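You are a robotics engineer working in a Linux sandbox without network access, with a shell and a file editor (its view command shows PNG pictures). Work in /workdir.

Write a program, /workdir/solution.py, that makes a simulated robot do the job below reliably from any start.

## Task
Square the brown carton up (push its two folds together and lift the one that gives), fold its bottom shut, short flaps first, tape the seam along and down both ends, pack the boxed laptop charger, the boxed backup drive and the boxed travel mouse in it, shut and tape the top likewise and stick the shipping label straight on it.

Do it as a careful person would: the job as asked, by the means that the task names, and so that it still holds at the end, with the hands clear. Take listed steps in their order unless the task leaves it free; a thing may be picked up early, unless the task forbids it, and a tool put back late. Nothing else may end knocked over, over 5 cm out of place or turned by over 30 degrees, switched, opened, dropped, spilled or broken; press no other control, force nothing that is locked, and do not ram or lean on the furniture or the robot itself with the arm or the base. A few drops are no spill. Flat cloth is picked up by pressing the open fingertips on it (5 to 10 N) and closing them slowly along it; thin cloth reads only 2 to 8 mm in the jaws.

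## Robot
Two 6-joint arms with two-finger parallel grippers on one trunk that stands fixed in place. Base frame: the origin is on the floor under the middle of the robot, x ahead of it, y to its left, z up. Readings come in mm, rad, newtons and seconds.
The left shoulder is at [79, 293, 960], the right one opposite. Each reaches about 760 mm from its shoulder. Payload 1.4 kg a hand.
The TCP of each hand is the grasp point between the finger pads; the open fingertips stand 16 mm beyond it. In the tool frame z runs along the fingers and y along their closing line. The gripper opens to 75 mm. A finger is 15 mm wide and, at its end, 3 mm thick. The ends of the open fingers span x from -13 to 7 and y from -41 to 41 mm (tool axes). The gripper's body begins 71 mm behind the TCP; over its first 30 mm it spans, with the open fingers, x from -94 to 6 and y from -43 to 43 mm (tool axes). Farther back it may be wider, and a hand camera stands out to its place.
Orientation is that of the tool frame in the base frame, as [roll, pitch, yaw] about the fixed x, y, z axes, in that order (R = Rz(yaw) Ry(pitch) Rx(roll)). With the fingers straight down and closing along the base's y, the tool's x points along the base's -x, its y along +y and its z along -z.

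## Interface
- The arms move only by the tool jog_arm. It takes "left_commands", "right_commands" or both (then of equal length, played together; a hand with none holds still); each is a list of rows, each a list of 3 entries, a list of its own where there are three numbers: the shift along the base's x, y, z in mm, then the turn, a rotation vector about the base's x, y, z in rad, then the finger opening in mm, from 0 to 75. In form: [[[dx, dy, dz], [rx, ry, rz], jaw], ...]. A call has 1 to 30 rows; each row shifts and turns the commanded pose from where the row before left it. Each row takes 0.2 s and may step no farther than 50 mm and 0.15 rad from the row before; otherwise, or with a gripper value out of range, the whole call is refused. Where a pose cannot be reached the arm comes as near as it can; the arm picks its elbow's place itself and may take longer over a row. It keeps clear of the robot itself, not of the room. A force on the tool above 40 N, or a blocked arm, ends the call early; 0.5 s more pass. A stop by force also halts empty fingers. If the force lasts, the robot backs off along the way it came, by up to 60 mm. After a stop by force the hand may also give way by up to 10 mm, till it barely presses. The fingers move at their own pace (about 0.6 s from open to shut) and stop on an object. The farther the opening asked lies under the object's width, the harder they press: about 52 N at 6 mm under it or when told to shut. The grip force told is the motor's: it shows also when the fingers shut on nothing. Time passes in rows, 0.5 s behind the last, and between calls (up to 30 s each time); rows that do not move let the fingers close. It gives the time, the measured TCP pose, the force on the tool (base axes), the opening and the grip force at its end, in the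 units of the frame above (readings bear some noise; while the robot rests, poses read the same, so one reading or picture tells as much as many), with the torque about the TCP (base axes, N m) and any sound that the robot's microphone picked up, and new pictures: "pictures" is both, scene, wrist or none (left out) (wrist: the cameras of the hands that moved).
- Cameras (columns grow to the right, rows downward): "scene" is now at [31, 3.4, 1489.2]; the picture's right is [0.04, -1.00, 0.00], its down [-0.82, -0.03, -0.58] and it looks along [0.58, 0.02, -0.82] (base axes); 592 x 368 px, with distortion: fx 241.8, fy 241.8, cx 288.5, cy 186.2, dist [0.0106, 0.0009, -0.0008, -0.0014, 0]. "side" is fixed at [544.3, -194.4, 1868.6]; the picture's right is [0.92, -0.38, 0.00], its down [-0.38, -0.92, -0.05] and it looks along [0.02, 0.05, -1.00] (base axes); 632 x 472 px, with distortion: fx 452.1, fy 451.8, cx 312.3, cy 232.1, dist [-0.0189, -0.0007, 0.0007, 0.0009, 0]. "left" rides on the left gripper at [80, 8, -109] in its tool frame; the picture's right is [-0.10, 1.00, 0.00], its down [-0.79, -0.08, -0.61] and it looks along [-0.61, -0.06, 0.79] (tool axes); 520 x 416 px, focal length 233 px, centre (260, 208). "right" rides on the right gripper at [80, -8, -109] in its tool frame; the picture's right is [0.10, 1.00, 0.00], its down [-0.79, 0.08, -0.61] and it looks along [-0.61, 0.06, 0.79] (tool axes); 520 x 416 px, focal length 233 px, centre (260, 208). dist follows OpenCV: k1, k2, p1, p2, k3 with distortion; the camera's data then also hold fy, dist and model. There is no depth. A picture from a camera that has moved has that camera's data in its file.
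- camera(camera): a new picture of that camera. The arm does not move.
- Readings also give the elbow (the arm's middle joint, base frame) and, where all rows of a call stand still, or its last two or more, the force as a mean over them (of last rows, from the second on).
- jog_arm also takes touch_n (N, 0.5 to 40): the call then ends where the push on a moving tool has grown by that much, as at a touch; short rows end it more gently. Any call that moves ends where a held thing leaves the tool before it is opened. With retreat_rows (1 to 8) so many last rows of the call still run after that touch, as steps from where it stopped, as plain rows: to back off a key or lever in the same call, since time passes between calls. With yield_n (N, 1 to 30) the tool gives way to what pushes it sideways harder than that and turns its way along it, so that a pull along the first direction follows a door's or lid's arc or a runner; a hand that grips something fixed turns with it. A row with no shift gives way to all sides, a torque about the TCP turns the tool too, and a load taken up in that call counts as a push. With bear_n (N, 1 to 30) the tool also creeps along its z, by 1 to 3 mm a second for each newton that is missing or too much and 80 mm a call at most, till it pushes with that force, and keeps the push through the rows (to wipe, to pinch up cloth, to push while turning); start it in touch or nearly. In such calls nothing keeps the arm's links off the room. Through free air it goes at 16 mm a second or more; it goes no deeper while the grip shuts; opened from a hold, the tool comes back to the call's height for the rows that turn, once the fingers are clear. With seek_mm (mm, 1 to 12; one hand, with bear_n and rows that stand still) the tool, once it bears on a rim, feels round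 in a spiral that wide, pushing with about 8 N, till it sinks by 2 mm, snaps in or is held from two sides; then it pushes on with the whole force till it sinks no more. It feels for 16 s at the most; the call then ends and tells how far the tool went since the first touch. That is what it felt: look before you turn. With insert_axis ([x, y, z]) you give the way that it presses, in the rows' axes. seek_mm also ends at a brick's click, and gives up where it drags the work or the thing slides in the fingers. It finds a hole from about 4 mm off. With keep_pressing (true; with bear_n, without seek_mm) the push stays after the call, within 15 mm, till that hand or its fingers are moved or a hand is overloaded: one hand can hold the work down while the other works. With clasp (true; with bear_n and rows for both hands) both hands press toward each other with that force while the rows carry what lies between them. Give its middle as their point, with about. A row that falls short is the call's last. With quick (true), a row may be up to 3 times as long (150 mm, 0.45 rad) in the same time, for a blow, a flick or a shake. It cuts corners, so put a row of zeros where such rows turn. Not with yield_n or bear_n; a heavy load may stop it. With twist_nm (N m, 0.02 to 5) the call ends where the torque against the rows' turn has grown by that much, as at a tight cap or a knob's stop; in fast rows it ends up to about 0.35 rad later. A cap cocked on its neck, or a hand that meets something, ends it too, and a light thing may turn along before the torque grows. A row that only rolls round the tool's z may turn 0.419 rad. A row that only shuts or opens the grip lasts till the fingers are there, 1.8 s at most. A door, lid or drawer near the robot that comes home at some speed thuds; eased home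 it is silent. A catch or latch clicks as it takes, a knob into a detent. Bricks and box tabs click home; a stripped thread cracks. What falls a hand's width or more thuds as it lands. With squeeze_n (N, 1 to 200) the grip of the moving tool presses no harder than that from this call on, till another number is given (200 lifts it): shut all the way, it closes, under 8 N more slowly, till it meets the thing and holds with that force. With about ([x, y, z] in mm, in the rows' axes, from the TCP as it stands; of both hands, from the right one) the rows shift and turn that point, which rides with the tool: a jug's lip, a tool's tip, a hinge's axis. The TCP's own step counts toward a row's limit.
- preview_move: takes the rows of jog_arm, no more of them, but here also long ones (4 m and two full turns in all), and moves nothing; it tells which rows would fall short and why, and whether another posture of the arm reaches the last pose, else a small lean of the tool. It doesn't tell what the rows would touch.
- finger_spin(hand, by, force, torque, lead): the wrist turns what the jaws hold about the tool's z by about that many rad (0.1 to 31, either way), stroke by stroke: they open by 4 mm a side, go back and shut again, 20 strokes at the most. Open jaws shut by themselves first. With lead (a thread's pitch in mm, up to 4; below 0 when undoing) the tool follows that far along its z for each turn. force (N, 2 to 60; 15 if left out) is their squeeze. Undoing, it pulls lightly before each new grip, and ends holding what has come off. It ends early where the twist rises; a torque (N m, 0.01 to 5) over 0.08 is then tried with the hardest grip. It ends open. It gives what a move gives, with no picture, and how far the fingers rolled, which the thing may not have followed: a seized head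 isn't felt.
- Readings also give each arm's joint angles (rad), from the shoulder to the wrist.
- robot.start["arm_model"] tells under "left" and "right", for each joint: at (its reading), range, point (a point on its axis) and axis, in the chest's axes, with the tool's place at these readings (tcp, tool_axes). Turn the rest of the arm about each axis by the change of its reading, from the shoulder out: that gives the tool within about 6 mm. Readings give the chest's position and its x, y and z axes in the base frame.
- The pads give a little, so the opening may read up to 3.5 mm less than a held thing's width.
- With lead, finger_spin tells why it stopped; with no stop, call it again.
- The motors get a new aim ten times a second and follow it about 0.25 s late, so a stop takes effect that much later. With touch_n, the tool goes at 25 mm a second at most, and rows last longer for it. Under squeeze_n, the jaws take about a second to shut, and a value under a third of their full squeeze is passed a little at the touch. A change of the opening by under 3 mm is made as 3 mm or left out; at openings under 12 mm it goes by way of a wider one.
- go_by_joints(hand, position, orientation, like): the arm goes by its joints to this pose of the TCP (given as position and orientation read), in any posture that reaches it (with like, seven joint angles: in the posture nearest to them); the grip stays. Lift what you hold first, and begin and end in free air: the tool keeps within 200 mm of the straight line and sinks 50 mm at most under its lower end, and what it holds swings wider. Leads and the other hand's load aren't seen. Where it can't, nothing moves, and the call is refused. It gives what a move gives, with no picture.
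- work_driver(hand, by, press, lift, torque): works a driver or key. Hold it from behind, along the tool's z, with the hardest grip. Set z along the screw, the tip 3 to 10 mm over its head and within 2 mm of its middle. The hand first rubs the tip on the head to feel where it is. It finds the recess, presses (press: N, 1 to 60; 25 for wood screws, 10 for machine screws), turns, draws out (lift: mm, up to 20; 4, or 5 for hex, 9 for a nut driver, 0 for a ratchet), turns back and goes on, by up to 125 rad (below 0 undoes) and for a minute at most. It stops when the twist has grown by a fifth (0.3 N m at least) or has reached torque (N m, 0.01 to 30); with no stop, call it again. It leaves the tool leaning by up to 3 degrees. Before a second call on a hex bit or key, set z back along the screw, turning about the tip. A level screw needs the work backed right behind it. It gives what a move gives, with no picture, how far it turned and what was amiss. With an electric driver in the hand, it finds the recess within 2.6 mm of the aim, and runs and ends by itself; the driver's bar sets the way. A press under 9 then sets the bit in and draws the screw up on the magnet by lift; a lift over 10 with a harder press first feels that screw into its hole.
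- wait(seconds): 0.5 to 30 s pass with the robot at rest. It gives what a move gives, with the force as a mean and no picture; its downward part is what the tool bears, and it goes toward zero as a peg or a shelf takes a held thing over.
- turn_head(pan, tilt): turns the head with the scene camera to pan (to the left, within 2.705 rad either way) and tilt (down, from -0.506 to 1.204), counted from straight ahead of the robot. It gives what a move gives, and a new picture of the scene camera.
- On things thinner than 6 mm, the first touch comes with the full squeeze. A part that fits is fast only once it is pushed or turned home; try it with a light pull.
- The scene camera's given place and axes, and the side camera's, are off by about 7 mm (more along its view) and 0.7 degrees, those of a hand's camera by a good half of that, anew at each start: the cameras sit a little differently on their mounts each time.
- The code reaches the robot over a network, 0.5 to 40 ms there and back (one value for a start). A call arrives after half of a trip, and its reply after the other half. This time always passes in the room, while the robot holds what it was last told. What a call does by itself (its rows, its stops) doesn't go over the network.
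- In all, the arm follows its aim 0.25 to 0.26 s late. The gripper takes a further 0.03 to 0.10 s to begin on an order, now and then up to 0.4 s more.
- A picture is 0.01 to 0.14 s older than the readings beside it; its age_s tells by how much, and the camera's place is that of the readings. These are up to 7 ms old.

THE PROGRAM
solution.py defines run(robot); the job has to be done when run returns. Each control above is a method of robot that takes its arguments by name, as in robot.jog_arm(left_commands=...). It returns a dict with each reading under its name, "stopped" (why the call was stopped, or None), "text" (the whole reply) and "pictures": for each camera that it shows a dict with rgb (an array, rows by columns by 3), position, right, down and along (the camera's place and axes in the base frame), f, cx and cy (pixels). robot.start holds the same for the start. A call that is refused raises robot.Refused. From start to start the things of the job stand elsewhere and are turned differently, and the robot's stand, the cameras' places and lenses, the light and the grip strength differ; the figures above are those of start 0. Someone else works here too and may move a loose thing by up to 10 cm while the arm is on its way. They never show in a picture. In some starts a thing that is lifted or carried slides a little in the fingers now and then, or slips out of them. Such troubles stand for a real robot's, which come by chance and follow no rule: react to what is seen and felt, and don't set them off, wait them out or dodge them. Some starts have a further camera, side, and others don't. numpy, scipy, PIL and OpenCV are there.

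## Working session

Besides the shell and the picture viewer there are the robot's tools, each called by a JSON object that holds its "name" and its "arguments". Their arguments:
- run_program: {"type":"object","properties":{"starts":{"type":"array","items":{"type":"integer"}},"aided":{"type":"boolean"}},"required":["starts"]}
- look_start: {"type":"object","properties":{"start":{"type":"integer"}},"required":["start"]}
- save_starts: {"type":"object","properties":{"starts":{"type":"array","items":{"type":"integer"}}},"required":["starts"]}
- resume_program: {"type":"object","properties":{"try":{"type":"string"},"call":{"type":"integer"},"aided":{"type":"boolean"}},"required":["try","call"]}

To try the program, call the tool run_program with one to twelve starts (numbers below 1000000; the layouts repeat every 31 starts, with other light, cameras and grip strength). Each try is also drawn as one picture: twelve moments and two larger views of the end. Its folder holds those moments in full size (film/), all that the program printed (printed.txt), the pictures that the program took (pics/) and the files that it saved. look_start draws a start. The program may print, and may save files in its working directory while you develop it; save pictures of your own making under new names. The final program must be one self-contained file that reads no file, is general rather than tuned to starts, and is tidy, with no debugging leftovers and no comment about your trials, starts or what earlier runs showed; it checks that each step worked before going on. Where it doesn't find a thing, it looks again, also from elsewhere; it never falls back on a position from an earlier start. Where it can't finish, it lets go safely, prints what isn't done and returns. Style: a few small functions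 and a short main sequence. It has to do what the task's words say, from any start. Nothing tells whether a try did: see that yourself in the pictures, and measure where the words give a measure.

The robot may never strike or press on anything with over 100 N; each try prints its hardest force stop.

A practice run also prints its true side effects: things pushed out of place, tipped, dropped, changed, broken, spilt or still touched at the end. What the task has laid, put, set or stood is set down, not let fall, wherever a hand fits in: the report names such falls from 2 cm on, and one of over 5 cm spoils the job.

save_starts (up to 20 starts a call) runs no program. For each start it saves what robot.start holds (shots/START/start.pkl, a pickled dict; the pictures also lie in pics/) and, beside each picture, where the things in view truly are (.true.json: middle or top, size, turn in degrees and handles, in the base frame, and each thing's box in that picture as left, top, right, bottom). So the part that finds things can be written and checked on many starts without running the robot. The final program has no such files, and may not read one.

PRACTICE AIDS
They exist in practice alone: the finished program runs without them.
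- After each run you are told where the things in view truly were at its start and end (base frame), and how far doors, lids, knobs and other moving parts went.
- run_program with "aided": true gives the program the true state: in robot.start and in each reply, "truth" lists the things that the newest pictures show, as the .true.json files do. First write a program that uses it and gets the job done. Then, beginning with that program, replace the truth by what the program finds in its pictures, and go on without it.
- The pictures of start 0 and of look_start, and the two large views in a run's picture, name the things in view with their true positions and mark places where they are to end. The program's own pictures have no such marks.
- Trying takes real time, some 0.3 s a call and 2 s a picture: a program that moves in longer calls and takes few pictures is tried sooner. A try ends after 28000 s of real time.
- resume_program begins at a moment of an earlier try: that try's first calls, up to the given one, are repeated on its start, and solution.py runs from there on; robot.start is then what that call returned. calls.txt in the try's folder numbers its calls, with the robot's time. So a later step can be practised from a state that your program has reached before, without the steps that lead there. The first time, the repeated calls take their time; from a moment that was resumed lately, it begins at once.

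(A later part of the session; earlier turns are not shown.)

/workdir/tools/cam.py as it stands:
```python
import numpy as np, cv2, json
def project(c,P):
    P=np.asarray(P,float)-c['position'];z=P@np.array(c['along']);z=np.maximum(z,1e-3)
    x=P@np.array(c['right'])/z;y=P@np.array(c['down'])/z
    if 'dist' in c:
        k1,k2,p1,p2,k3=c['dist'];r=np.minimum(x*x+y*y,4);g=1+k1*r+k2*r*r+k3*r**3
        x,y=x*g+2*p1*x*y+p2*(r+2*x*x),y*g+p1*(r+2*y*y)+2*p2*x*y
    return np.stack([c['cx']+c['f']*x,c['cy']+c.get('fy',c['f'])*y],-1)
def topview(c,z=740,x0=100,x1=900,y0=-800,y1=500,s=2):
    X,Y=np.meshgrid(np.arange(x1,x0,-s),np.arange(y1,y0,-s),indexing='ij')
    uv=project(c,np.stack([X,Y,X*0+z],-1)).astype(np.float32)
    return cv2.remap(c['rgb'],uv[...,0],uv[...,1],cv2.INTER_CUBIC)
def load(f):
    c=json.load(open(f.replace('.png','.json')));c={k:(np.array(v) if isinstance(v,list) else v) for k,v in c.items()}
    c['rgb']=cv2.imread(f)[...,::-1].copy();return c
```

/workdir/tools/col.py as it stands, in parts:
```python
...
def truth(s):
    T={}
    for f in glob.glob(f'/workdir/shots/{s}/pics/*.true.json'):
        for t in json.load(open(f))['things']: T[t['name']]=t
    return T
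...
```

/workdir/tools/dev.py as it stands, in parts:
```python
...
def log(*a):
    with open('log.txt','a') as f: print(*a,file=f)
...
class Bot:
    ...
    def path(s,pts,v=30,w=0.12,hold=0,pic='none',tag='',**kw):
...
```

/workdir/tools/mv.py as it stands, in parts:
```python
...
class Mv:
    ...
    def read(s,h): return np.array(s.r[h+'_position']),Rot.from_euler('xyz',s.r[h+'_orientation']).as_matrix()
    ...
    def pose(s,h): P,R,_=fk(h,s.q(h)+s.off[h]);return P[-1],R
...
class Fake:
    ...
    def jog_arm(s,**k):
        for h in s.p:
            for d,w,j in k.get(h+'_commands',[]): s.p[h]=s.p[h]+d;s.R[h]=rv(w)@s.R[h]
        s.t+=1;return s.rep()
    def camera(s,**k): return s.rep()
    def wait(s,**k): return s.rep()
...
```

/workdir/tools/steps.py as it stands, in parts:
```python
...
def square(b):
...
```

View /workdir/v/g.png

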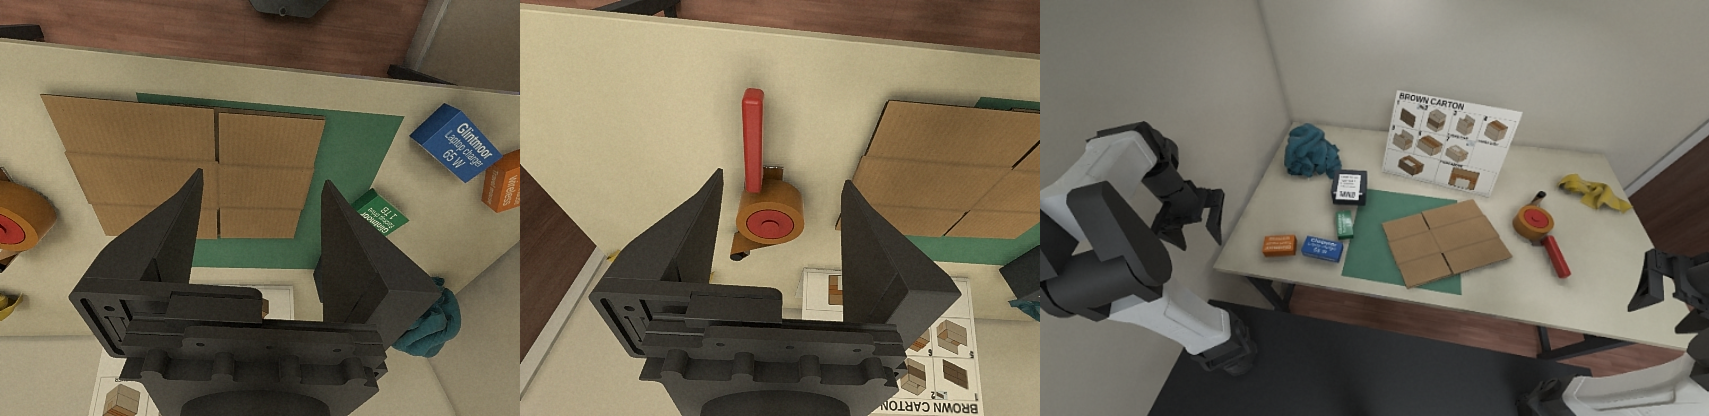

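```bash
mkdir -p /workdir/src /workdir/build; cd /workdir/src
cat > 10_base.py <<'E'
"""Square up a flat carton, shut and tape its bottom, pack it, shut and tape its top, label it.

Lengths are in mm, forces in N, angles in degrees (joint angles and rotation vectors in rad).
"""
from collections import namedtuple

import cv2
import numpy as np
from scipy.spatial.transform import Rotation

X, Y, Z = np.eye(3)
ZERO = np.zeros(3)
HANDS = ('left', 'right')
BENCH = 740.0


class Trouble(Exception):
    """A step did not work."""


# ---------------------------------------------------------------- geometry

def unit(v):
    return np.asarray(v, float) / np.linalg.norm(v)


def rot(vector):
    return Rotation.from_rotvec(vector).as_matrix()


def rotvec(matrix):
    return Rotation.from_matrix(matrix).as_rotvec()


def turn(axis, degrees):
    return rot(np.asarray(axis) * np.radians(degrees))


def mix(a, b, degrees):
    """Direction a, swung by an angle toward the perpendicular direction b."""
    return a * np.cos(np.radians(degrees)) + b * np.sin(np.radians(degrees))


def level(heading):
    return mix(X, Y, heading)


def heading_of(v):
    return np.degrees(np.arctan2(v[1], v[0]))


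def wrap(degrees, period=360):
    return (degrees + period / 2) % period - period / 2


def on_bench(p, height=0.0):
    return np.array([p[0], p[1], BENCH + height])


def frame(fingers, camera_side):
    """Tool frame with the fingers along one direction and the camera toward another."""
    z = unit(fingers)
    x = unit(camera_side - z * (z @ camera_side))
    return np.column_stack([x, np.cross(z, x), z])


def reaching(heading, slope, roll=0.0):
    """Tool frame whose fingers point along a heading and down by a slope, camera below."""
    ahead = level(heading)
    return frame(mix(ahead, -Z, slope), mix(-Z, -ahead, slope)) @ turn(Z, roll)


# ---------------------------------------------------------------- the arms' build

JOINT_MIN = np.array([-2.583, -1.536, 0.035, -1.536, 0.035, -2.059])
JOINT_MAX = np.array([3.019, 2.059, 3.054, 1.536, 3.107, 2.059])
STIFFNESS = np.array([330e3, 400e3, 280e3, 14e3, 12e3, 10e3])
LINKS = np.array([[0, 0, 0], [20, 0, 0], [20, 0, 264], [265, 0, 324], [339, 0, 324],
                  [374.3, 0, 324], [505.3, 0, 280.0]])
SIDE = {'left': 1, 'right': -1}
TIP = np.array([-3, 0, 16.0])


def shoulder(hand):
    return np.array([60, 300 * SIDE[hand], 960.0])


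def forward(hand, joints):
    """Points on the six joint axes and the TCP, the tool frame, and the axes."""
    side = SIDE[hand]
    points = LINKS + shoulder(hand)
    axes = np.array([-side * Z, Y, Y, Y, side * Z, -side * X])
    tool = np.column_stack([-Z, Y, X])
    for j, angle in enumerate(joints - np.array([0, 0, np.pi / 2, 0, np.pi / 2, 0])):
        step = cv2.Rodrigues(axes[j] * angle)[0]
        points[j + 1:] = points[j] + (points[j + 1:] - points[j]) @ step.T
        axes[j + 1:] = axes[j + 1:] @ step.T
        tool = step @ tool
    return points, tool, axes


def inverse(hand, tcp, tool):
    """Joint angles for a pose, and the room (degrees, or mm / 2 of reach) left to the limits."""
    side = SIDE[hand]
    wrist = tcp - tool @ [44, 0, 166.3] - shoulder(hand)
    swing = np.arctan2(wrist[1], wrist[0])
    local = rot(-swing * Z) @ tool
    pitch = np.arctan2(-local[2, 2], local[0, 2])
    pitch += 2 * np.pi * (pitch < -2)
    yaw = np.arcsin(np.clip(local[1, 2], -1, 1))
    out = np.hypot(wrist[0], wrist[1]) - 20 - 74 * np.cos(pitch)
    up = wrist[2] + 74 * np.sin(pitch)
    upper, fore, span = 264, np.hypot(245, 60), np.hypot(out, up)
    bend = np.arccos(np.clip((span ** 2 + upper ** 2 - fore ** 2) / (2 * span * upper), -1, 1))
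    lift = np.arctan2(out, up) - bend
    dip = np.arctan2(upper * np.cos(lift) - up, out - upper * np.sin(lift)) + np.arctan2(60, 245)
    rest = (rot(pitch * Y) @ rot(yaw * Z)).T @ local
    joints = np.array([-side * swing, lift, dip - lift + np.pi / 2, pitch - dip,
                       np.pi / 2 + side * yaw, -side * np.arctan2(rest[2, 1], rest[1, 1])])
    room = np.degrees(min((joints - JOINT_MIN).min(), (JOINT_MAX - joints).min()))
    return joints, min(room, (upper + fore - span) / 2)


def error_basis(joints):
    """Each joint lies off its reading by a smooth curve: this matrix times 30 unknowns."""
    waves = (np.ones(6), np.sin(joints), np.cos(joints), np.sin(2 * joints), np.cos(2 * joints))
    return np.hstack([np.diag(wave) for wave in waves])
E
cat > 20_sight.py <<'E'


# ---------------------------------------------------------------- estimating from pictures

Solid = namedtuple('Solid', 'colour corners')
ARM_SIGMA = np.r_[[0.035] * 6, [0.006] * 12, [0.007] * 12, [4] * 3, [0.007] * 3]
HEAD_SIGMA = np.r_[[7] * 3, [0.012] * 3]
JITTER = np.full(6, 0.002)


class Belief:
    """All that is estimated (arm errors, camera mounts, things), as one Gaussian in named blocks."""

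    def __init__(self):
        self.mean, self.cov, self.slots, self.shapes = np.zeros(0), np.zeros((0, 0)), {}, {}

    def __getitem__(self, name):
        return self.mean[self.slots[name]]

    def set(self, name, value, sigma, shape=None):
        self.drop(name)
        self.slots[name] = len(self.mean) + np.arange(len(sigma))
        self.mean = np.r_[self.mean, np.broadcast_to(value, len(sigma))]
        self.cov = np.pad(self.cov, (0, len(sigma)))
        self.loosen(name, sigma)
        if shape:
            self.shapes[name] = shape

    def loosen(self, name, sigma):
        self.cov[self.slots[name], self.slots[name]] += np.square(sigma)

    def drop(self, name):
        self.shapes.pop(name, None)
        gone = self.slots.pop(name, None)
        if gone is not None:
            self.mean = np.delete(self.mean, gone)
            self.cov = np.delete(np.delete(self.cov, gone, 0), gone, 1)
            self.slots = {k: v - len(gone) * (v[0] > gone[0]) for k, v in self.slots.items()}

    def solids(self, name):
        return self.shapes[name](self[name])


class View:
    """A picture, its colour classes, and where its camera is believed to be."""

    def __init__(self, camera, picture, joints=None, mount=None):
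        self.camera, self.joints, self.mount = camera, joints, mount
        self.rgb = cv2.GaussianBlur(np.asarray(picture['rgb'], np.float32), (0, 0), 0.8)
        self.focal = np.array([picture['f'], picture.get('fy', picture['f'])])
        self.centre = np.array([picture['cx'], picture['cy']])
        self.dist = picture.get('dist', np.zeros(5))
        self.told = camera_pose(picture)
        self.eye, self.axes = self.told
        self.masks = {}

    def place(self, belief, jitter=0.0):
        """Put the camera where it is believed; returns how it moves with its block and jitter."""
        block = belief[self.camera]
        if self.joints is None:
            self.eye, self.axes = self.told[0] + block[:3], rot(block[3:]) @ self.told[1]
            return np.eye(6), np.zeros((6, 6))
        basis = error_basis(self.joints)
        points, tool, axes = forward(self.camera, self.joints + basis @ block[:30] + jitter)
        self.eye = points[-1] + tool @ (self.mount[0] + block[30:33])
        self.axes = tool @ rot(block[33:]) @ self.mount[1]
        by_joint = np.vstack([np.cross(axes, self.eye - points[:6]).T, axes.T])
        return np.hstack([by_joint @ basis, np.kron(np.eye(2), tool)]), by_joint

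    def project(self, points):
        local = (points - self.eye) @ self.axes
        xy = local[..., :2] / np.maximum(local[..., 2:], 1.0)
        k1, k2, p1, p2, k3 = self.dist
        r2 = np.minimum(np.square(xy).sum(-1, keepdims=True), 4)
        skew = np.array([p2, p1])
        xy = xy * (1 + r2 * (k1 + r2 * (k2 + r2 * k3)) + 2 * (xy @ skew)[..., None]) + r2 * skew
        return self.centre + self.focal * xy

    def sample(self, image, points):
        return read_at(image, self.project(points))

    def bench_colour(self):
        ground = self.sample(self.rgb, bench_grid(0, 10)[25:60, 25:125]).reshape(-1, 3)
        ground = ground[ground.min(1) > 40]
        low, high = np.percentile(ground.min(1), [75, 92])
        return np.median(ground[(ground.min(1) >= low) & (ground.min(1) <= high)], 0)

    def classify(self, bench_colour):
        """Sort the pixels by their colour relative to that of the bench top."""
        logs = np.log((self.rgb + 4) / (bench_colour + 4))
        red, blue, light = logs[..., 0] - logs[..., 1], logs[..., 2] - logs[..., 1], logs.mean(2)
        masks = dict(
            mat=(red < -0.22) & (red > -0.65) & (abs(blue) < 0.17) & (light > -1.4),
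            bench=(abs(red) < 0.09) & (abs(blue) < 0.12) & (light > -0.6),
            card=(red > 0.1) & (red < 0.36) & (blue < -0.11) & (blue > -0.42) & (light > -1.7),
            blue=(blue > 0.25) & (red < -0.15),
            green=(red < -0.5) & (blue < -0.12),
            orange=(red > 0.33) & (blue < -0.3),
            tape=(red > 0.27) & (red < 0.7) & (blue < -0.35),
            red=(red > 0.6) & (blue > -0.25),
            dark=(light < -0.85) & (abs(red) < 0.22) & (blue > -0.11) & (blue < 0.35),
            white=(light > -0.3) & (abs(red) < 0.1) & (blue > -0.05))
        self.masks = {name: mask.astype(np.float32) for name, mask in masks.items()}

    def beside(self, colour):
        """What may lie next to the outline of a solid of this colour."""
        if colour in ('mat', 'white'):
            return self.masks['bench' if colour == 'mat' else 'dark']
        return (1 - self.masks[colour]) * (1 - self.masks['dark'])


def camera_pose(picture):
    u, _, vt = np.linalg.svd(np.column_stack([picture[k] for k in ('right', 'down', 'along')]))
    return np.array(picture['position'], float), u @ vt


def read_at(image, pixels):
    return cv2.remap(image, pixels.astype(np.float32), None, cv2.INTER_LINEAR)


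def bench_grid(height, step):
    x, y = np.meshgrid(np.arange(100, 850, step), np.arange(-850, 550, step), indexing='ij')
    return np.dstack([x, y, np.full(x.shape, BENCH + height)])


def prism(colour, outline, rise):
    """A convex solid: an outline and the same outline shifted by rise."""
    return Solid(colour, np.vstack([outline, np.asarray(outline) + rise]))


def slab(colour, middle, half_a, half_b, rise):
    return prism(colour, middle + np.array([half_a + half_b, half_b - half_a,
                                            -half_a - half_b, half_a - half_b]), rise)


def faces(solid):
    """Outward normals and offsets of a solid's sides, then of its two ends."""
    first, second = np.split(solid.corners, 2)
    along = np.roll(first, -1, 0) - first
    normals = np.vstack([np.cross(along, second - first), [np.cross(along[0], along[1])] * 2])
    on_face = np.vstack([first, first[:1], second[:1]])
    normals *= np.sign((normals * (on_face - solid.corners.mean(0))).sum(1))[:, None]
    return normals, (normals * on_face).sum(1)


def ray_depth(solid, eye, rays):
    """How far rays from the eye go before they meet the solid (inf where they miss it)."""
    normals, offsets = faces(solid)
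    rate = rays @ normals.T + 1e-12
    depth = (offsets - normals @ eye) / rate
    enter, leave = np.where(rate < 0, depth, 0).max(1), np.where(rate > 0, depth, np.inf).min(1)
    return np.where(enter < leave, enter, np.inf)


def outline_edges(solid, eye):
    """Index pairs of the corners between which the solid's outline runs."""
    normals, offsets = faces(solid)
    seen = normals @ eye > offsets
    n = len(seen) - 2
    return [pair for k in range(n) for pair, other in (
        ((k, (k + 1) % n), n), ((n + k, n + (k + 1) % n), n + 1), ((k, n + k), (k - 1) % n))
        if seen[k] != seen[other]]


def outline_points(view, solids, others):
    """Points on the visible outline: solid index, corner weights, outward direction, edge number."""
    corners = np.vstack([solid.corners for solid in solids])
    rows, first = [], 0
    for index, solid in enumerate(solids):
        for i, j in outline_edges(solid, view.eye):
            a, b = solid.corners[i], solid.corners[j]
            count = int(np.linalg.norm(b - a) / 7 + 0.5)
            if count:
                out = unit(np.cross(a - view.eye, b - view.eye))
                out *= np.sign(out @ (a - solid.corners.mean(0)))
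                rows += [(index, first + i, first + j, (k + 0.5) / count, *out) for k in range(count)]
        first += len(solid.corners)
    rows = np.array(rows)
    index, i, j = rows[:, :3].astype(int).T
    weights = np.eye(first)[i] * (1 - rows[:, 3:4]) + np.eye(first)[j] * rows[:, 3:4]
    rays = weights @ corners - view.eye
    pixels = view.project(weights @ corners)
    keep = (rays @ view.axes[:, 2] > 40) & (pixels > 4).all(1)
    keep &= (pixels < np.array(view.rgb.shape[1::-1]) - 5).all(1)
    rays += rows[:, 4:] * (rays @ view.axes[:, 2:]) * 3 / view.focal[0]
    colours = np.array([solid.colour for solid in solids])[index]
    for solid in solids + others:
        depth = ray_depth(solid, view.eye, rays)
        keep &= (depth > 0.995) & (np.isinf(depth) | (colours != solid.colour))
    return colours[keep], weights[keep], rows[keep, 4:], (i * first + j)[keep]


Match = namedtuple('Match', 'name weights pixels normals trust expected')


def match_outline(view, belief, name, reach):
    """Search across the thing's expected outline, up to reach pixels, for its colour's border."""
    solids = belief.solids(name)
    others = [solid for other in belief.shapes if other != name for solid in belief.solids(other)]
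    colours, weights, outward, edge = outline_points(view, solids, others)
    if not len(edge):
        return Match(name, weights, np.zeros((0, 2)), np.zeros((0, 2)), np.zeros(0), 0)
    pixels = view.project(weights @ np.vstack([solid.corners for solid in solids]))
    normals = outward @ view.axes[:, :2]
    normals /= np.linalg.norm(normals, axis=1)[:, None]
    steps = np.arange(-reach - 3, reach + 3.1, 0.5)
    lines = pixels[:, None] + steps[:, None] * normals[:, None]
    rgb = read_at(view.rgb, lines)
    slope = np.linalg.norm(rgb[:, 7:-5] - rgb[:, 5:-7], axis=2)
    score = np.zeros_like(slope)
    for colour in set(colours):
        border = read_at(view.masks[colour], lines)[:, :-12] * read_at(view.beside(colour), lines)[:, 12:]
        score[colours == colour] = (border * slope)[colours == colour]
    row, peak = np.arange(len(edge)), score.argmax(1).clip(1, score.shape[1] - 2)
    before, top, after = (slope[row, peak + k] for k in (-1, 0, 1))
    found = (score[row, peak] > 5) & (top >= before) & (top >= after)
    shift = steps[peak + 6] + 0.25 * (before - after) / np.minimum(before - 2 * top + after, -1e-3)
    crowd = np.bincount(edge, found)[edge]
    return Match(name, weights[found], (pixels + shift[:, None] * normals)[found], normals[found],
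                 1 / (0.3 + 0.12 * crowd[found]), len(edge))


def corner_slopes(belief, name):
    """A thing's corners and their derivatives by its parameters."""
    def corners(values):
        return np.vstack([solid.corners for solid in belief.shapes[name](values)])
    here = corners(belief[name])
    return here, np.dstack([(corners(belief[name] + step) - here) / 1e-3
                            for step in 1e-3 * np.eye(len(belief[name]))])


def misfit(view, belief, key, matches, shapes):
    """The matched points' distances from the outlines (pixels), and their Jacobian."""
    by_block, by_jitter = view.place(belief, belief[key])
    errors, jacobians = [], []
    for match in matches:
        corners, slopes = shapes[match.name]
        points = match.weights @ corners
        local = (points - view.eye) @ view.axes
        across = match.normals * view.focal / local[:, 2:]
        by_point = np.c_[across, -(across * local[:, :2]).sum(1) / local[:, 2]] @ view.axes.T
        by_camera = np.c_[-by_point, np.cross(by_point, points - view.eye)]
        jacobian = np.zeros((len(points), len(belief.mean)))
        jacobian[:, belief.slots[view.camera]] = by_camera @ by_block
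        jacobian[:, belief.slots[key]] = by_camera @ by_jitter
        jacobian[:, belief.slots[match.name]] = np.einsum(
            'nk,nkp->np', by_point, np.tensordot(match.weights, slopes, 1))
        errors.append(((view.project(points) - match.pixels) * match.normals).sum(1))
        jacobians.append(jacobian)
    return np.hstack(errors), np.vstack(jacobians)


def refine(belief, views, reaches, names=None):
    """Fit the belief to the views; returns for each thing the share of its outline that fits."""
    names = names or list(belief.shapes)
    for key in range(len(views)):
        belief.set(key, 0, JITTER)
    prior, prior_info = belief.mean.copy(), np.linalg.inv(belief.cov)
    for reach in reaches:
        matches = []
        for key, view in enumerate(views):
            view.place(belief, belief[key])
            matches.append([match_outline(view, belief, name, reach) for name in names])
        for _ in range(3):
            shapes = {name: corner_slopes(belief, name) for name in names}
            info, pull, fits = prior_info.copy(), prior_info @ (belief.mean - prior), []
            for key, view in enumerate(views):
                errors, jacobian = misfit(view, belief, key, matches[key], shapes)
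                weight = np.hstack([m.trust for m in matches[key]]) / (1 + (errors / (reach / 4)) ** 2)
                weight /= max(1, reach / 4) ** 2
                info += jacobian.T @ (jacobian * weight[:, None])
                pull += jacobian.T @ (errors * weight)
                fits += np.split(abs(errors) < 1.5, np.cumsum([len(m.trust) for m in matches[key]])[:-1])
            belief.mean -= np.linalg.solve(info, pull)
    belief.cov = np.linalg.inv(info)
    for key in range(len(views)):
        belief.drop(key)
    good = np.reshape([fit.sum() for fit in fits], (len(views), -1)).sum(0)
    expected = np.array([[m.expected for m in row] for row in matches]).sum(0)
    return dict(zip(names, good / (expected + 3)))


def search(view, shape, height, turns):
    """Slide and turn a shape's top view over the bench; returns its best [x, y, turn] and score."""
    grid, best = bench_grid(height, 5), (None, -np.inf)
    colours = {solid.colour for solid in shape(ZERO)}
    maps = {colour: view.sample(view.masks[colour], grid) for colour in colours}
    half = int(max(np.hypot(*solid.corners[:, :2].T).max() for solid in shape(ZERO)) / 5) + 6
    for angle in turns:
        score = 0
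        for colour in colours:
            stamp = np.zeros((2 * half + 1,) * 2, np.float32)
            for solid in shape([0, 0, angle]):
                hull = cv2.convexHull(np.round((solid.corners[:, 1::-1] / 5 + half) * 8).astype(np.int32))
                if solid.colour == colour or stamp.any():
                    cv2.fillConvexPoly(stamp, hull, float(solid.colour == colour), shift=3)
            rim = cv2.dilate(stamp, np.ones((9, 9))) - stamp
            score = score + cv2.filter2D(maps[colour], -1, (stamp - rim) / stamp.sum(),
                                         borderType=cv2.BORDER_CONSTANT) / len(colours)
        if score.max() > best[1]:
            best = np.r_[grid.reshape(-1, 3)[score.argmax(), :2], angle], score.max()
    return best
E
cat > 30_things.py <<'E'


# ---------------------------------------------------------------- the things' shapes

ITEMS = {'charger': ('blue', 120, 55, 34), 'drive': ('green', 100, 52, 24), 'mouse': ('orange', 95, 56, 36)}
LONG, SHORT, FLAP, BOARD = 210.0, 150.0, 76.0, 3.5
WALL = 91.0


def placed(pose):
    """Origin on the bench and the two level axes of a pose [x, y, turn, ...]."""
    return on_bench(pose), level(pose[2]), level(pose[2] + 90)


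def mat_shape(pose):
    origin, u, v = placed(pose)
    return [slab('mat', origin, 179.7 * u, 179.7 * v, 0.1 * Z)]


def item_shape(name, pose):
    colour, length, width, height = ITEMS[name]
    origin, u, v = placed(pose)
    return [slab(colour, origin, (length - 0.7) / 2 * u, (width - 0.7) / 2 * v, (height - 0.5) * Z)]


def flat_shape(pose):
    """The flat carton about its middle; u runs from the fold on the bench to the raised fold."""
    origin, u, v = placed(pose)
    low, high = origin - 180 * u, origin + 180 * u + 5.2 * Z
    solids = []
    for a, b, wall, rise in ((low, low + 210 * u, 45.5, BOARD), (low + 210 * u, high, 41.5, BOARD),
                             (low + BOARD * Z, high + BOARD * Z - 210 * u, 41.5, BOARD),
                             (high + BOARD * Z - 210 * u, high + BOARD * Z, 45.5, BOARD)):
        solids.append(slab('card', (a + b) / 2, (b - a) / 2, wall * v, rise * Z))
        solids.append(slab('card', (a + b) / 2, (b - a) / 2 - 4 * u, (wall + FLAP) * v, rise * Z))
    return solids


def gun_shape(pose):
    """The tape gun on its side, about the roll's middle; u runs from the handle to the roller."""
    origin, u, v = placed(pose)
    ring = [origin + 4 * Z + 53.4 * mix(u, v, angle) for angle in range(0, 360, 20)]
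    return [prism('tape', ring, 50 * Z), slab('red', origin - 127 * u - 26.5 * v + 12 * Z, 65 * u, 11.5 * v, 34 * Z)]


def feeder_shape(pose):
    """The label feeder and the label on it, about the label's middle; u runs across the label."""
    origin, u, v = placed(pose)
    return [slab('dark', origin + 26 * v, 60 * u, 59 * v, 74 * Z),
            slab('white', origin + 75 * Z, 38.5 * u, 57.5 * v, 0.1 * Z)]
E
cd /workdir; python3 - <<'E'
import sys;sys.path.insert(0,'tools')
from col import *
for s in(1,3,22,9): 
    T=truth(s);print(s,[(n[-6:],T[n]['centre'],T[n]['yaw'],T[n]['size']) for n in('shipping label','label feeder','red tape gun') if n in T])
E
```

```text
1 [(' label', [614.0, 120.0, 815.0], -90.0, [76.0, 114.0, 0.0]), ('feeder', [640.0, 120.0, 777.0], -90.0, [120.0, 118.0, 75.0])]
3 [(' label', [614.0, 184.0, 815.0], -84.0, [76.0, 114.0, 0.0]), ('feeder', [639.0, 187.0, 777.0], -84.0, [120.0, 118.0, 75.0])]
22 [(' label', [639.0, -45.0, 815.0], -135.0, [76.0, 114.0, 0.0]), ('feeder', [658.0, -63.0, 777.0], -135.0, [120.0, 118.0, 75.0])]
9 [(' label', [662.0, 112.0, 815.0], -94.0, [76.0, 114.0, 0.0]), ('feeder', [688.0, 110.0, 777.0], -94.0, [120.0, 118.0, 75.0])]
```

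```bash
cd /workdir/src
cat > 40_arms.py <<'E'


# ---------------------------------------------------------------- moving the arms

Aim = namedtuple('Aim', 'point tool jaw force at', defaults=(None, ZERO, TIP))
Aim.__doc__ = 'The tool point at goes to point and exerts force there; jaw None leaves the grip.'
GIVE = 0.09
REST = np.array([0.0, -0.35, 1.75, 0.55, 1.57, 0.0])


def tcp_of(aim):
    return aim.point - aim.tool @ aim.at


def between(a, b, share):
    start = tcp_of(a) + a.tool @ b.at
    return Aim(start + share * (b.point - start), rot(share * rotvec(b.tool @ a.tool.T)) @ a.tool,
               b.jaw, a.force + share * (b.force - a.force), b.at)


class Bot:
    """The robot, with its arms' errors taken out as far as the pictures have shown them."""

    def __init__(self, robot):
        self.robot, self.reply, self.belief = robot, robot.start, Belief()
        self.belief.set('scene', 0, HEAD_SIGMA)
        self.mounts, self.sent, self.aims, self.bench_colours = {}, {}, {}, {}
        self.jaws = dict.fromkeys(HANDS, 75.0)
        self.loads = dict.fromkeys(HANDS, (0.0, ZERO))
        for hand in HANDS:
            self.belief.set(hand, 0, ARM_SIGMA)
            self.take_up(hand)
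            (tcp, tool), (eye, axes) = self.sent[hand], camera_pose(robot.start['pictures'][hand])
            self.mounts[hand] = tool.T @ (eye - tcp), tool.T @ axes

    def take_up(self, hand):
        """Go on from where the hand has got to."""
        self.sent[hand] = (np.array(self.reply[hand + '_position'], float),
                           Rotation.from_euler('xyz', self.reply[hand + '_orientation']).as_matrix())
        self.aims[hand] = self.where(hand)

    def readings(self, hand):
        return np.delete(self.reply[hand + '_joint angles'], 2)

    def joints(self, hand):
        """The joint readings, less what the links give under load."""
        return self.readings(hand) - GIVE * (inverse(hand, *self.sent[hand])[0] - self.readings(hand))

    def error(self, hand, joints):
        return error_basis(joints) @ self.belief[hand][:30]

    def where(self, hand, at=TIP):
        joints = self.joints(hand)
        points, tool, _ = forward(hand, joints + self.error(hand, joints))
        return Aim(points[-1] + tool @ at, tool, at=at)

    def gap(self, hand):
        return self.reply[hand + '_finger_gap']

    def force(self, hand):
        return np.array(self.reply.get(hand + '_mean force', self.reply[hand + '_contact_force']))

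    def shifted(self, hand, shift=ZERO, **changes):
        return self.aims[hand]._replace(point=self.aims[hand].point + shift, **{'jaw': None, **changes})

    def command(self, hand, aim):
        """The joint command that brings the true tool to the aim, bearing its force and load."""
        joints = inverse(hand, tcp_of(aim), aim.tool)[0]
        points, _, axes = forward(hand, joints)
        weight, middle = self.loads[hand]
        moments = (np.cross(aim.point - points[:6], aim.force)
                   + np.cross(tcp_of(aim) + aim.tool @ middle - points[:6], weight * Z))
        return joints - self.error(hand, joints) + (1 + GIVE) * (axes * moments).sum(1) / STIFFNESS

    def move(self, speed=25, swing=0.11, hold=1, **paths):
        """Move the named hands in step, on straight lines through an aim or a list of aims."""
        paths = {hand: path if isinstance(path, list) else [path] for hand, path in paths.items()}
        steps = {hand: [] for hand in paths}
        for stage in zip(*paths.values()):
            legs = [(hand, self.aims[hand], goal) for hand, goal in zip(paths, stage)]
            count = int(max(max(np.linalg.norm(b.point - between(a, b, 0).point) / speed,
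                                np.linalg.norm(rotvec(b.tool @ a.tool.T)) / swing,
                                np.linalg.norm(b.force - a.force) / 4) for _, a, b in legs) + 0.999) or 1
            for hand, a, b in legs:
                steps[hand] += [(self.command(hand, between(a, b, (k + 1) / count)), b.jaw) for k in range(count)]
                self.aims[hand] = b
        self.play(steps, hold)

    def travel(self, hold=1, **goals):
        """Move the named hands through free air by their joints, to aims or joint angles."""
        legs = {}
        for hand, goal in goals.items():
            if not isinstance(goal, Aim):
                points, tool, _ = forward(hand, goal)
                goal = Aim(points[-1] + tool @ TIP, tool)
            legs[hand] = inverse(hand, *self.sent[hand])[0], self.command(hand, goal), goal.jaw
            self.aims[hand] = goal
        count = int(max(abs(b - a) @ [9, 6, 6, 5, 5, 4] for a, b, _ in legs.values()) * 0.8) + 2
        shares = (1 - np.cos(np.pi * np.arange(1, count + 1) / count)) / 4 + np.arange(1, count + 1) / count / 2
        self.play({hand: [(a + share * (b - a), jaw) for share in shares]
                   for hand, (a, b, jaw) in legs.items()}, hold)

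    def grip(self, hand, jaw):
        self.move(hold=3, **{hand: self.shifted(hand, jaw=jaw)})
        return self.gap(hand)

    def play(self, steps, hold):
        """Send joint commands as rows; a call that is cut short is a trouble."""
        rows = {hand: [] for hand in steps}
        for stage in zip(*steps.values()):
            changes = {}
            for hand, (joints, jaw) in zip(steps, stage):
                points, tool, _ = forward(hand, np.clip(joints, JOINT_MIN + [0, 0, 0.15, 0, 0, 0] + 0.005,
                                                        JOINT_MAX - 0.005))
                changes[hand] = points[-1] - self.sent[hand][0], rotvec(tool @ self.sent[hand][1].T)
                self.sent[hand] = points[-1], tool
                self.jaws[hand] = self.jaws[hand] if jaw is None else float(jaw)
            parts = int(max(max(np.linalg.norm(shift) / 49, np.linalg.norm(spin) / 0.147)
                            for shift, spin in changes.values())) + 1
            for hand, (shift, spin) in changes.items():
                rows[hand] += [[(shift / parts).tolist(), (spin / parts).tolist(), self.jaws[hand]]] * parts
        for hand in rows:
            rows[hand] += [[[0, 0, 0], [0, 0, 0], self.jaws[hand]]] * hold
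        for first in range(0, len(rows[hand]), 30):
            self.reply = self.robot.jog_arm(
                pictures='none', **{hand + '_commands': rows[hand][first:first + 30] for hand in rows})
            if self.reply['stopped'] or 'out of reach' in self.reply['text']:
                for hand in rows:
                    self.take_up(hand)
                raise Trouble(self.reply['stopped'] or 'a pose is out of reach')

    def snap(self, camera):
        picture = self.robot.camera(camera=camera)['pictures'][camera]
        if camera == 'scene':
            view = View(camera, picture)
        else:
            view = View(camera, picture, self.joints(camera), self.mounts[camera])
        view.place(self.belief)
        if camera in self.bench_colours:
            view.classify(self.bench_colours[camera])
        return view
E
cat > /workdir/tools/build.py <<'E'
import glob
src=''.join(open(f).read() for f in sorted(glob.glob('/workdir/src/*.py')))
open('/workdir/build/job.py','w').write(src)
E
cd /workdir; python3 tools/build.py; cat > tools/design.py <<'E'
import sys;sys.path[:0]=['/workdir/build','/workdir/tools']
from job import *
import job,pickle
np.set_printoptions(precision=2,suppress=True,linewidth=200)
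st=pickle.load(open('/workdir/shots/1/start.pkl','rb'))
class R: start=st
for h in HANDS:
    b=Bot(R);B=b.belief;rng=np.random.default_rng(0);s=SIDE[h]
    B.set('mat',[500,-40,0],[1,1,.3],mat_shape);B.set('flat',[460,-200,-70],[1,1,.3],flat_shape)
    for n,p in(('charger',[380,150,60]),('drive',[500,110,20]),('mouse',[430,280,100])): B.set(n,p,[1,1,.3],lambda p,n=n:item_shape(n,p))
    B.set('gun',[540,-500,0],[1,1,.3],gun_shape);B.set('feeder',[620,130,-90],[1,1,.3],feeder_shape);B.set(0,0,JITTER)
    def info(q):
        v=View(h,st['pictures'][h],q,b.mounts[h]);v.place(B);ms=[]
        for n in B.shapes:
            S=B.solids(n);col,w,out,e=outline_points(v,S,[x for o in B.shapes if o!=n for x in B.solids(o)]);px=v.project(w@np.vstack([x.corners for x in S]))
            k=(px[:,1]<175)|((px[:,1]<250)&(abs(abs(px[:,0]-260)-90)>45));nn=out@v.axes[:,:2]
            if k.sum(): ms.append(Match(n,w[k],px[k],nn[k]/np.linalg.norm(nn[k],axis=1)[:,None],1/(.3+.12*np.bincount(e)[e[k]]),0))
        if sum(len(m.trust) for m in ms)<110: return None
        _,J=misfit(v,B,0,ms,SH);H=J.T@(J*np.hstack([m.trust for m in ms])[:,None]);i=B.slots[h];j=B.slots[0]
        return H[np.ix_(i,i)]-H[np.ix_(i,j)]@np.linalg.solve(H[np.ix_(j,j)]+np.diag(1/JITTER**2),H[np.ix_(j,i)])
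    SH={n:corner_slopes(B,n) for n in B.shapes}
    W=[]
    while len(W)<300:
        p=np.array([rng.uniform(350,560),rng.uniform(-250,50) if h=='left' else rng.uniform(-400,-50),rng.uniform(740,960)])
        if rng.random()<.25: p=np.array([rng.uniform(330,600),rng.uniform(50,330) if h=='left' else rng.uniform(-650,-400),760])
        T=reaching(rng.uniform(-110,20) if h=='left' else rng.uniform(-30,120),rng.uniform(35,90),rng.uniform(-180,180));q,m=inverse(h,p-T@TIP,T)
        if m>5: P,_,A=forward(h,q);W.append(np.cross(A,p-P[:6]).T@error_basis(q))
    Q=sum(w.T@w for w in W)/len(W);C=[]
    while len(C)<1500:
        p=np.array([rng.uniform(300,540),rng.uniform(-150,300) if h=='left' else rng.uniform(-450,100),rng.uniform(870,1030)])
        T=reaching(rng.uniform(-120,30) if h=='left' else rng.uniform(-30,140),rng.uniform(25,90),rng.uniform(-180,180));q,m=inverse(h,p-T@TIP,T)
        P,_,_=forward(h,q)
        if m<9 or (h=='left' and q[0]<-.05) or (h=='right' and q[0]<-.5) or min((P[-1]+T@x)[2] for x in([105,0,-109],[-94,43,-71],[-94,-43,-71],[0,41,16],[0,-41,16]))<860 or P[3:,0].max()>570 or np.hypot(*P[4:,:2].T).min()<230: continue
        H=info(q)
        if H is not None: C.append((q,H))
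    I=np.diag(1/ARM_SIGMA**2);I[30:33,30:33]+=np.eye(3);ch=[]
    err=lambda I:np.sqrt((np.linalg.inv(I)[:30,:30]*Q).sum())
    for k in range(9):
        c=min(range(len(C)),key=lambda c:err(I+C[c][1]));I=I+C[c][1];ch.append(c)
    for _ in range(2):
        for k in range(9): I=I-C[ch[k]][1];ch[k]=min(range(len(C)),key=lambda c:err(I+C[c][1]));I=I+C[ch[k]][1]
    qs=[C[c][0] for c in ch]
    import itertools
    def low(a,c):
        return min((lambda P,T,_:min((P[-1]+T@x)[2] for x in([105,0,-109],[-94,43,-71],[-94,-43,-71],[0,41,16],[0,-41,16]))-max(0,P[-1,0]-570)*2)(*forward(h,a+t*(c-a))) for t in np.linspace(0,1,9))
    N=qs+[REST];Dm=np.array([[abs(a-c)@[9,6,6,5,5,4]+3*max(0,850-low(a,c)) for c in N] for a in N])
    o=min(itertools.permutations(range(9)),key=lambda o:Dm[9,o[0]]+Dm[o[-1],9]+sum(Dm[o[i],o[i+1]] for i in range(8)))
    print(h,'err',err(I),'len',Dm[9,o[0]]+Dm[o[-1],9]+sum(Dm[o[i],o[i+1]] for i in range(8)),'low',min(low(N[a],N[c]) for a,c in zip((9,)+o,o+(9,))))
    print([qs[i].round(2).tolist() for i in o]);print([forward(h,qs[i])[0][-1].round().astype(int).tolist() for i in o])
print(forward('left',REST)[0])
E
time python3 tools/design.py
```

```text
left err 1.237360574324541 len 192.79678968981958 low 854.8632349770999
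[[-0.03, 0.17, 2.35, -0.34, 1.0, -1.58], [0.64, 0.64, 1.41, 0.59, 0.81, -1.64], [0.65, 1.04, 0.84, 0.46, 1.23, 0.03], [1.21, 0.63, 1.3, 1.11, 2.16, -1.3], [0.98, 1.06, 0.77, 0.91, 2.31, -1.88], [1.0, 1.0, 0.81, 1.01, 2.31, 1.01], [0.66, 0.42, 1.81, 0.23, 1.72, 1.69], [0.4, -0.5, 2.54, 0.35, 1.58, 0.11], [0.03, 0.64, 1.8, 1.19, 0.57, 1.04]]
[[512, 259, 921], [438, -85, 916], [528, -131, 884], [332, -62, 955], [502, -103, 932], [425, -108, 883], [456, -33, 913], [310, 191, 930], [354, 132, 916]]
right err 1.2142772604753211 len 222.69059718424677 low 846.0686870945294
[[0.24, 0.37, 1.76, 0.7, 1.55, 0.54], [0.57, 1.12, 0.78, 1.3, 0.82, 0.99], [0.09, 0.38, 1.93, 0.4, 0.84, 1.42], [0.79, 0.51, 1.96, -0.41, 2.04, 1.45], [-0.49, -0.04, 2.5, -0.18, 1.44, 0.9], [-0.36, -0.24, 2.64, 0.09, 0.91, -0.82], [0.2, 0.77, 1.14, 1.11, 0.85, -1.86], [-0.37, 0.2, 1.89, 1.07, 1.54, -1.78], [0.94, 0.85, 1.26, 0.44, 2.17, -1.37]]
[[435, -181, 888], [386, 73, 887], [451, -121, 929], [477, 73, 914], [415, -424, 900], [349, -328, 880], [528, -127, 901], [345, -452, 908], [493, 73, 901]]
[[  60.    300.    960.  ]
 [  80.    300.    960.  ]
 [ -10.53  300.   1207.99]
 [ 220.71  300.   1308.76]
 [ 289.46  300.   1281.37]
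 [ 322.25  299.97 1268.3 ]
 [ 427.65  299.87 1178.93]]
real	1m52.449s
user	3m33.412s
sys	0m4.694s
```

```bash
cd /workdir/src
cat > 50_survey.py <<'E'


# ---------------------------------------------------------------- finding things

LOOKOUTS = {
    'left': [[-0.03, 0.17, 2.35, -0.34, 1.0, -1.58], [0.64, 0.64, 1.41, 0.59, 0.81, -1.64],
             [0.65, 1.04, 0.84, 0.46, 1.23, 0.03], [1.21, 0.63, 1.3, 1.11, 2.16, -1.3],
             [0.98, 1.06, 0.77, 0.91, 2.31, -1.88], [1.0, 1.0, 0.81, 1.01, 2.31, 1.01],
             [0.66, 0.42, 1.81, 0.23, 1.72, 1.69], [0.4, -0.5, 2.54, 0.35, 1.58, 0.11],
             [0.03, 0.64, 1.8, 1.19, 0.57, 1.04]],
    'right': [[0.24, 0.37, 1.76, 0.7, 1.55, 0.54], [0.57, 1.12, 0.78, 1.3, 0.82, 0.99],
              [0.09, 0.38, 1.93, 0.4, 0.84, 1.42], [0.79, 0.51, 1.96, -0.41, 2.04, 1.45],
              [-0.49, -0.04, 2.5, -0.18, 1.44, 0.9], [-0.36, -0.24, 2.64, 0.09, 0.91, -0.82],
              [0.2, 0.77, 1.14, 1.11, 0.85, -1.86], [-0.37, 0.2, 1.89, 1.07, 1.54, -1.78],
              [0.94, 0.85, 1.26, 0.44, 2.17, -1.37]]}


def look_around(bot):
    """Pictures from the head, and from each hand in postures that span its joints."""
    bot.travel(left=REST, right=REST)
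    views = [bot.snap('scene')]
    for hand in HANDS:
        for joints in LOOKOUTS[hand]:
            bot.travel(hold=2, **{hand: np.array(joints)})
            views.append(bot.snap(hand))
        bot.travel(**{hand: REST})
    return views
E
cat > /workdir/tools/kit.py <<'E'
"dev harness: logging, truth, checkpoints"
import sys,os,glob,pickle,time,traceback
sys.path[:0]=['/workdir/build']
import job
from job import *
np.set_printoptions(precision=1,suppress=True,linewidth=200)
def log(*a):
    with open('log.txt','a') as f: print(*a,file=f)
I=lambda v:np.round(v).astype(int)
class Proxy:
    def __init__(s,robot): s.r=robot;s.start=robot.start;s.Refused=robot.Refused;s.calls=0;s.truth={};s.seen=set();s.note(robot.start)
    def note(s,r):
        if r.get('truth'): s.seen={t['name'] for t in r['truth']}
        for t in r.get('truth') or []: s.truth[t['name']]=t
    def __getattr__(s,n):
        def f(**k): r=getattr(s.r,n)(**k);s.calls+=1;s.note(r);return r
        return f
class Dev(Bot):
    def play(s,steps,hold,**k):
        q0={h:s.readings(h) for h in steps}
        try: Bot.play(s,steps,hold,**k)
        except Trouble as e: log('  TROUBLE',str(e)[:100],[I(s.where(h).point) for h in steps]);raise
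        fr=[f for f in traceback.extract_stack() if f.name not in('play','move','travel','grip')][-1]
        for h in steps:
            a=s.aims[h];w=s.where(h,a.at);q,m=inverse(h,tcp_of(a),a.tool)
            log('%s:%d'%(fr.name[:9],fr.lineno),'%.0f'%s.reply['time'],h[0],I(w.point),'e',I(w.point-a.point),I(np.degrees(rotvec(w.tool@a.tool.T))),'F',I(s.force(h)),'g%.0f'%s.gap(h),'!!%d'%m if m<3 else '')
            with open('q.txt','a') as f: print(int(h=='left'),*inverse(h,*s.sent[h])[0],*s.readings(h),*steps[h][max(0,len(steps[h])-3)][0],*q0[h],np.linalg.norm(a.force),hold,file=f)
    def snap(s,c):
        v=Bot.snap(s,c);return v
    def mark(s,name):
        s.reply=s.robot.wait(seconds=0.5);d={k:v for k,v in s.__dict__.items() if k not in('robot','reply')}
        pickle.dump((d,s.robot.calls,s.robot.truth,[s.reply[h+'_position'] for h in HANDS]),open('mark_%.1f.pkl'%s.reply['time'],'wb'));log('MARK',name,'call',s.robot.calls,'t',s.reply['time'])
    def show(s,tag='',cam='side'):
        r=s.robot.camera(camera=cam if cam in s.robot.start['pictures'] or s.has_side else 'scene');T=s.robot.truth;t=T.get('brown carton')
        if t: log('   >',tag,I(t['centre']),'yaw',t['yaw'],'tilt',t.get('tilt'),'old'*('brown carton' not in s.robot.seen),' '.join('%s=%s'%(''.join(w[0] for w in n.split()[2:]),t['now']) for n,t in sorted(T.items()) if 'now' in t and n in s.robot.seen and 'back wall' not in n and 'right wall' not in n and abs(t['now'])>1.5),[n for n in s.robot.seen if 'tape' in n and n!='red tape gun'] or '')
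def begin(robot):
    p=Proxy(robot);st=robot.start
    if st['time']>0:
        for f in sorted(sum((glob.glob('/workdir/runs/*/mark_%.1f.pkl'%(st['time']+d)) for d in(0,-.1,-.2,.1)),[]))[::-1]:
            d,n,T,pos=pickle.load(open(f,'rb'))
            if all(np.abs(np.array(x)-st[h+'_position']).max()<.3 for h,x in zip(HANDS,pos)):
                b=Dev.__new__(Dev);b.__dict__.update(d);b.robot=p;b.reply=st;p.calls=n;p.truth={**T,**p.truth};return b
        raise SystemExit('NO STATE')
    b=Dev(p);b.has_side='side' in st['pictures'];return b
E
cd /workdir; python3 tools/build.py; cat > solution.py <<'E'
import sys; sys.path.insert(0,'/workdir/tools')
from kit import *
def run(robot):
    b=begin(robot);views=look_around(b)
    for v in views: v.rgb=v.rgb.astype(np.float16)
    pickle.dump((views,b.mounts,b.robot.truth),open('views.pkl','wb'));b.mark('looked')
E
df -h /workdir | tail -1
```

```text
/dev/vda        252G  2.0G   80G   3% /
```

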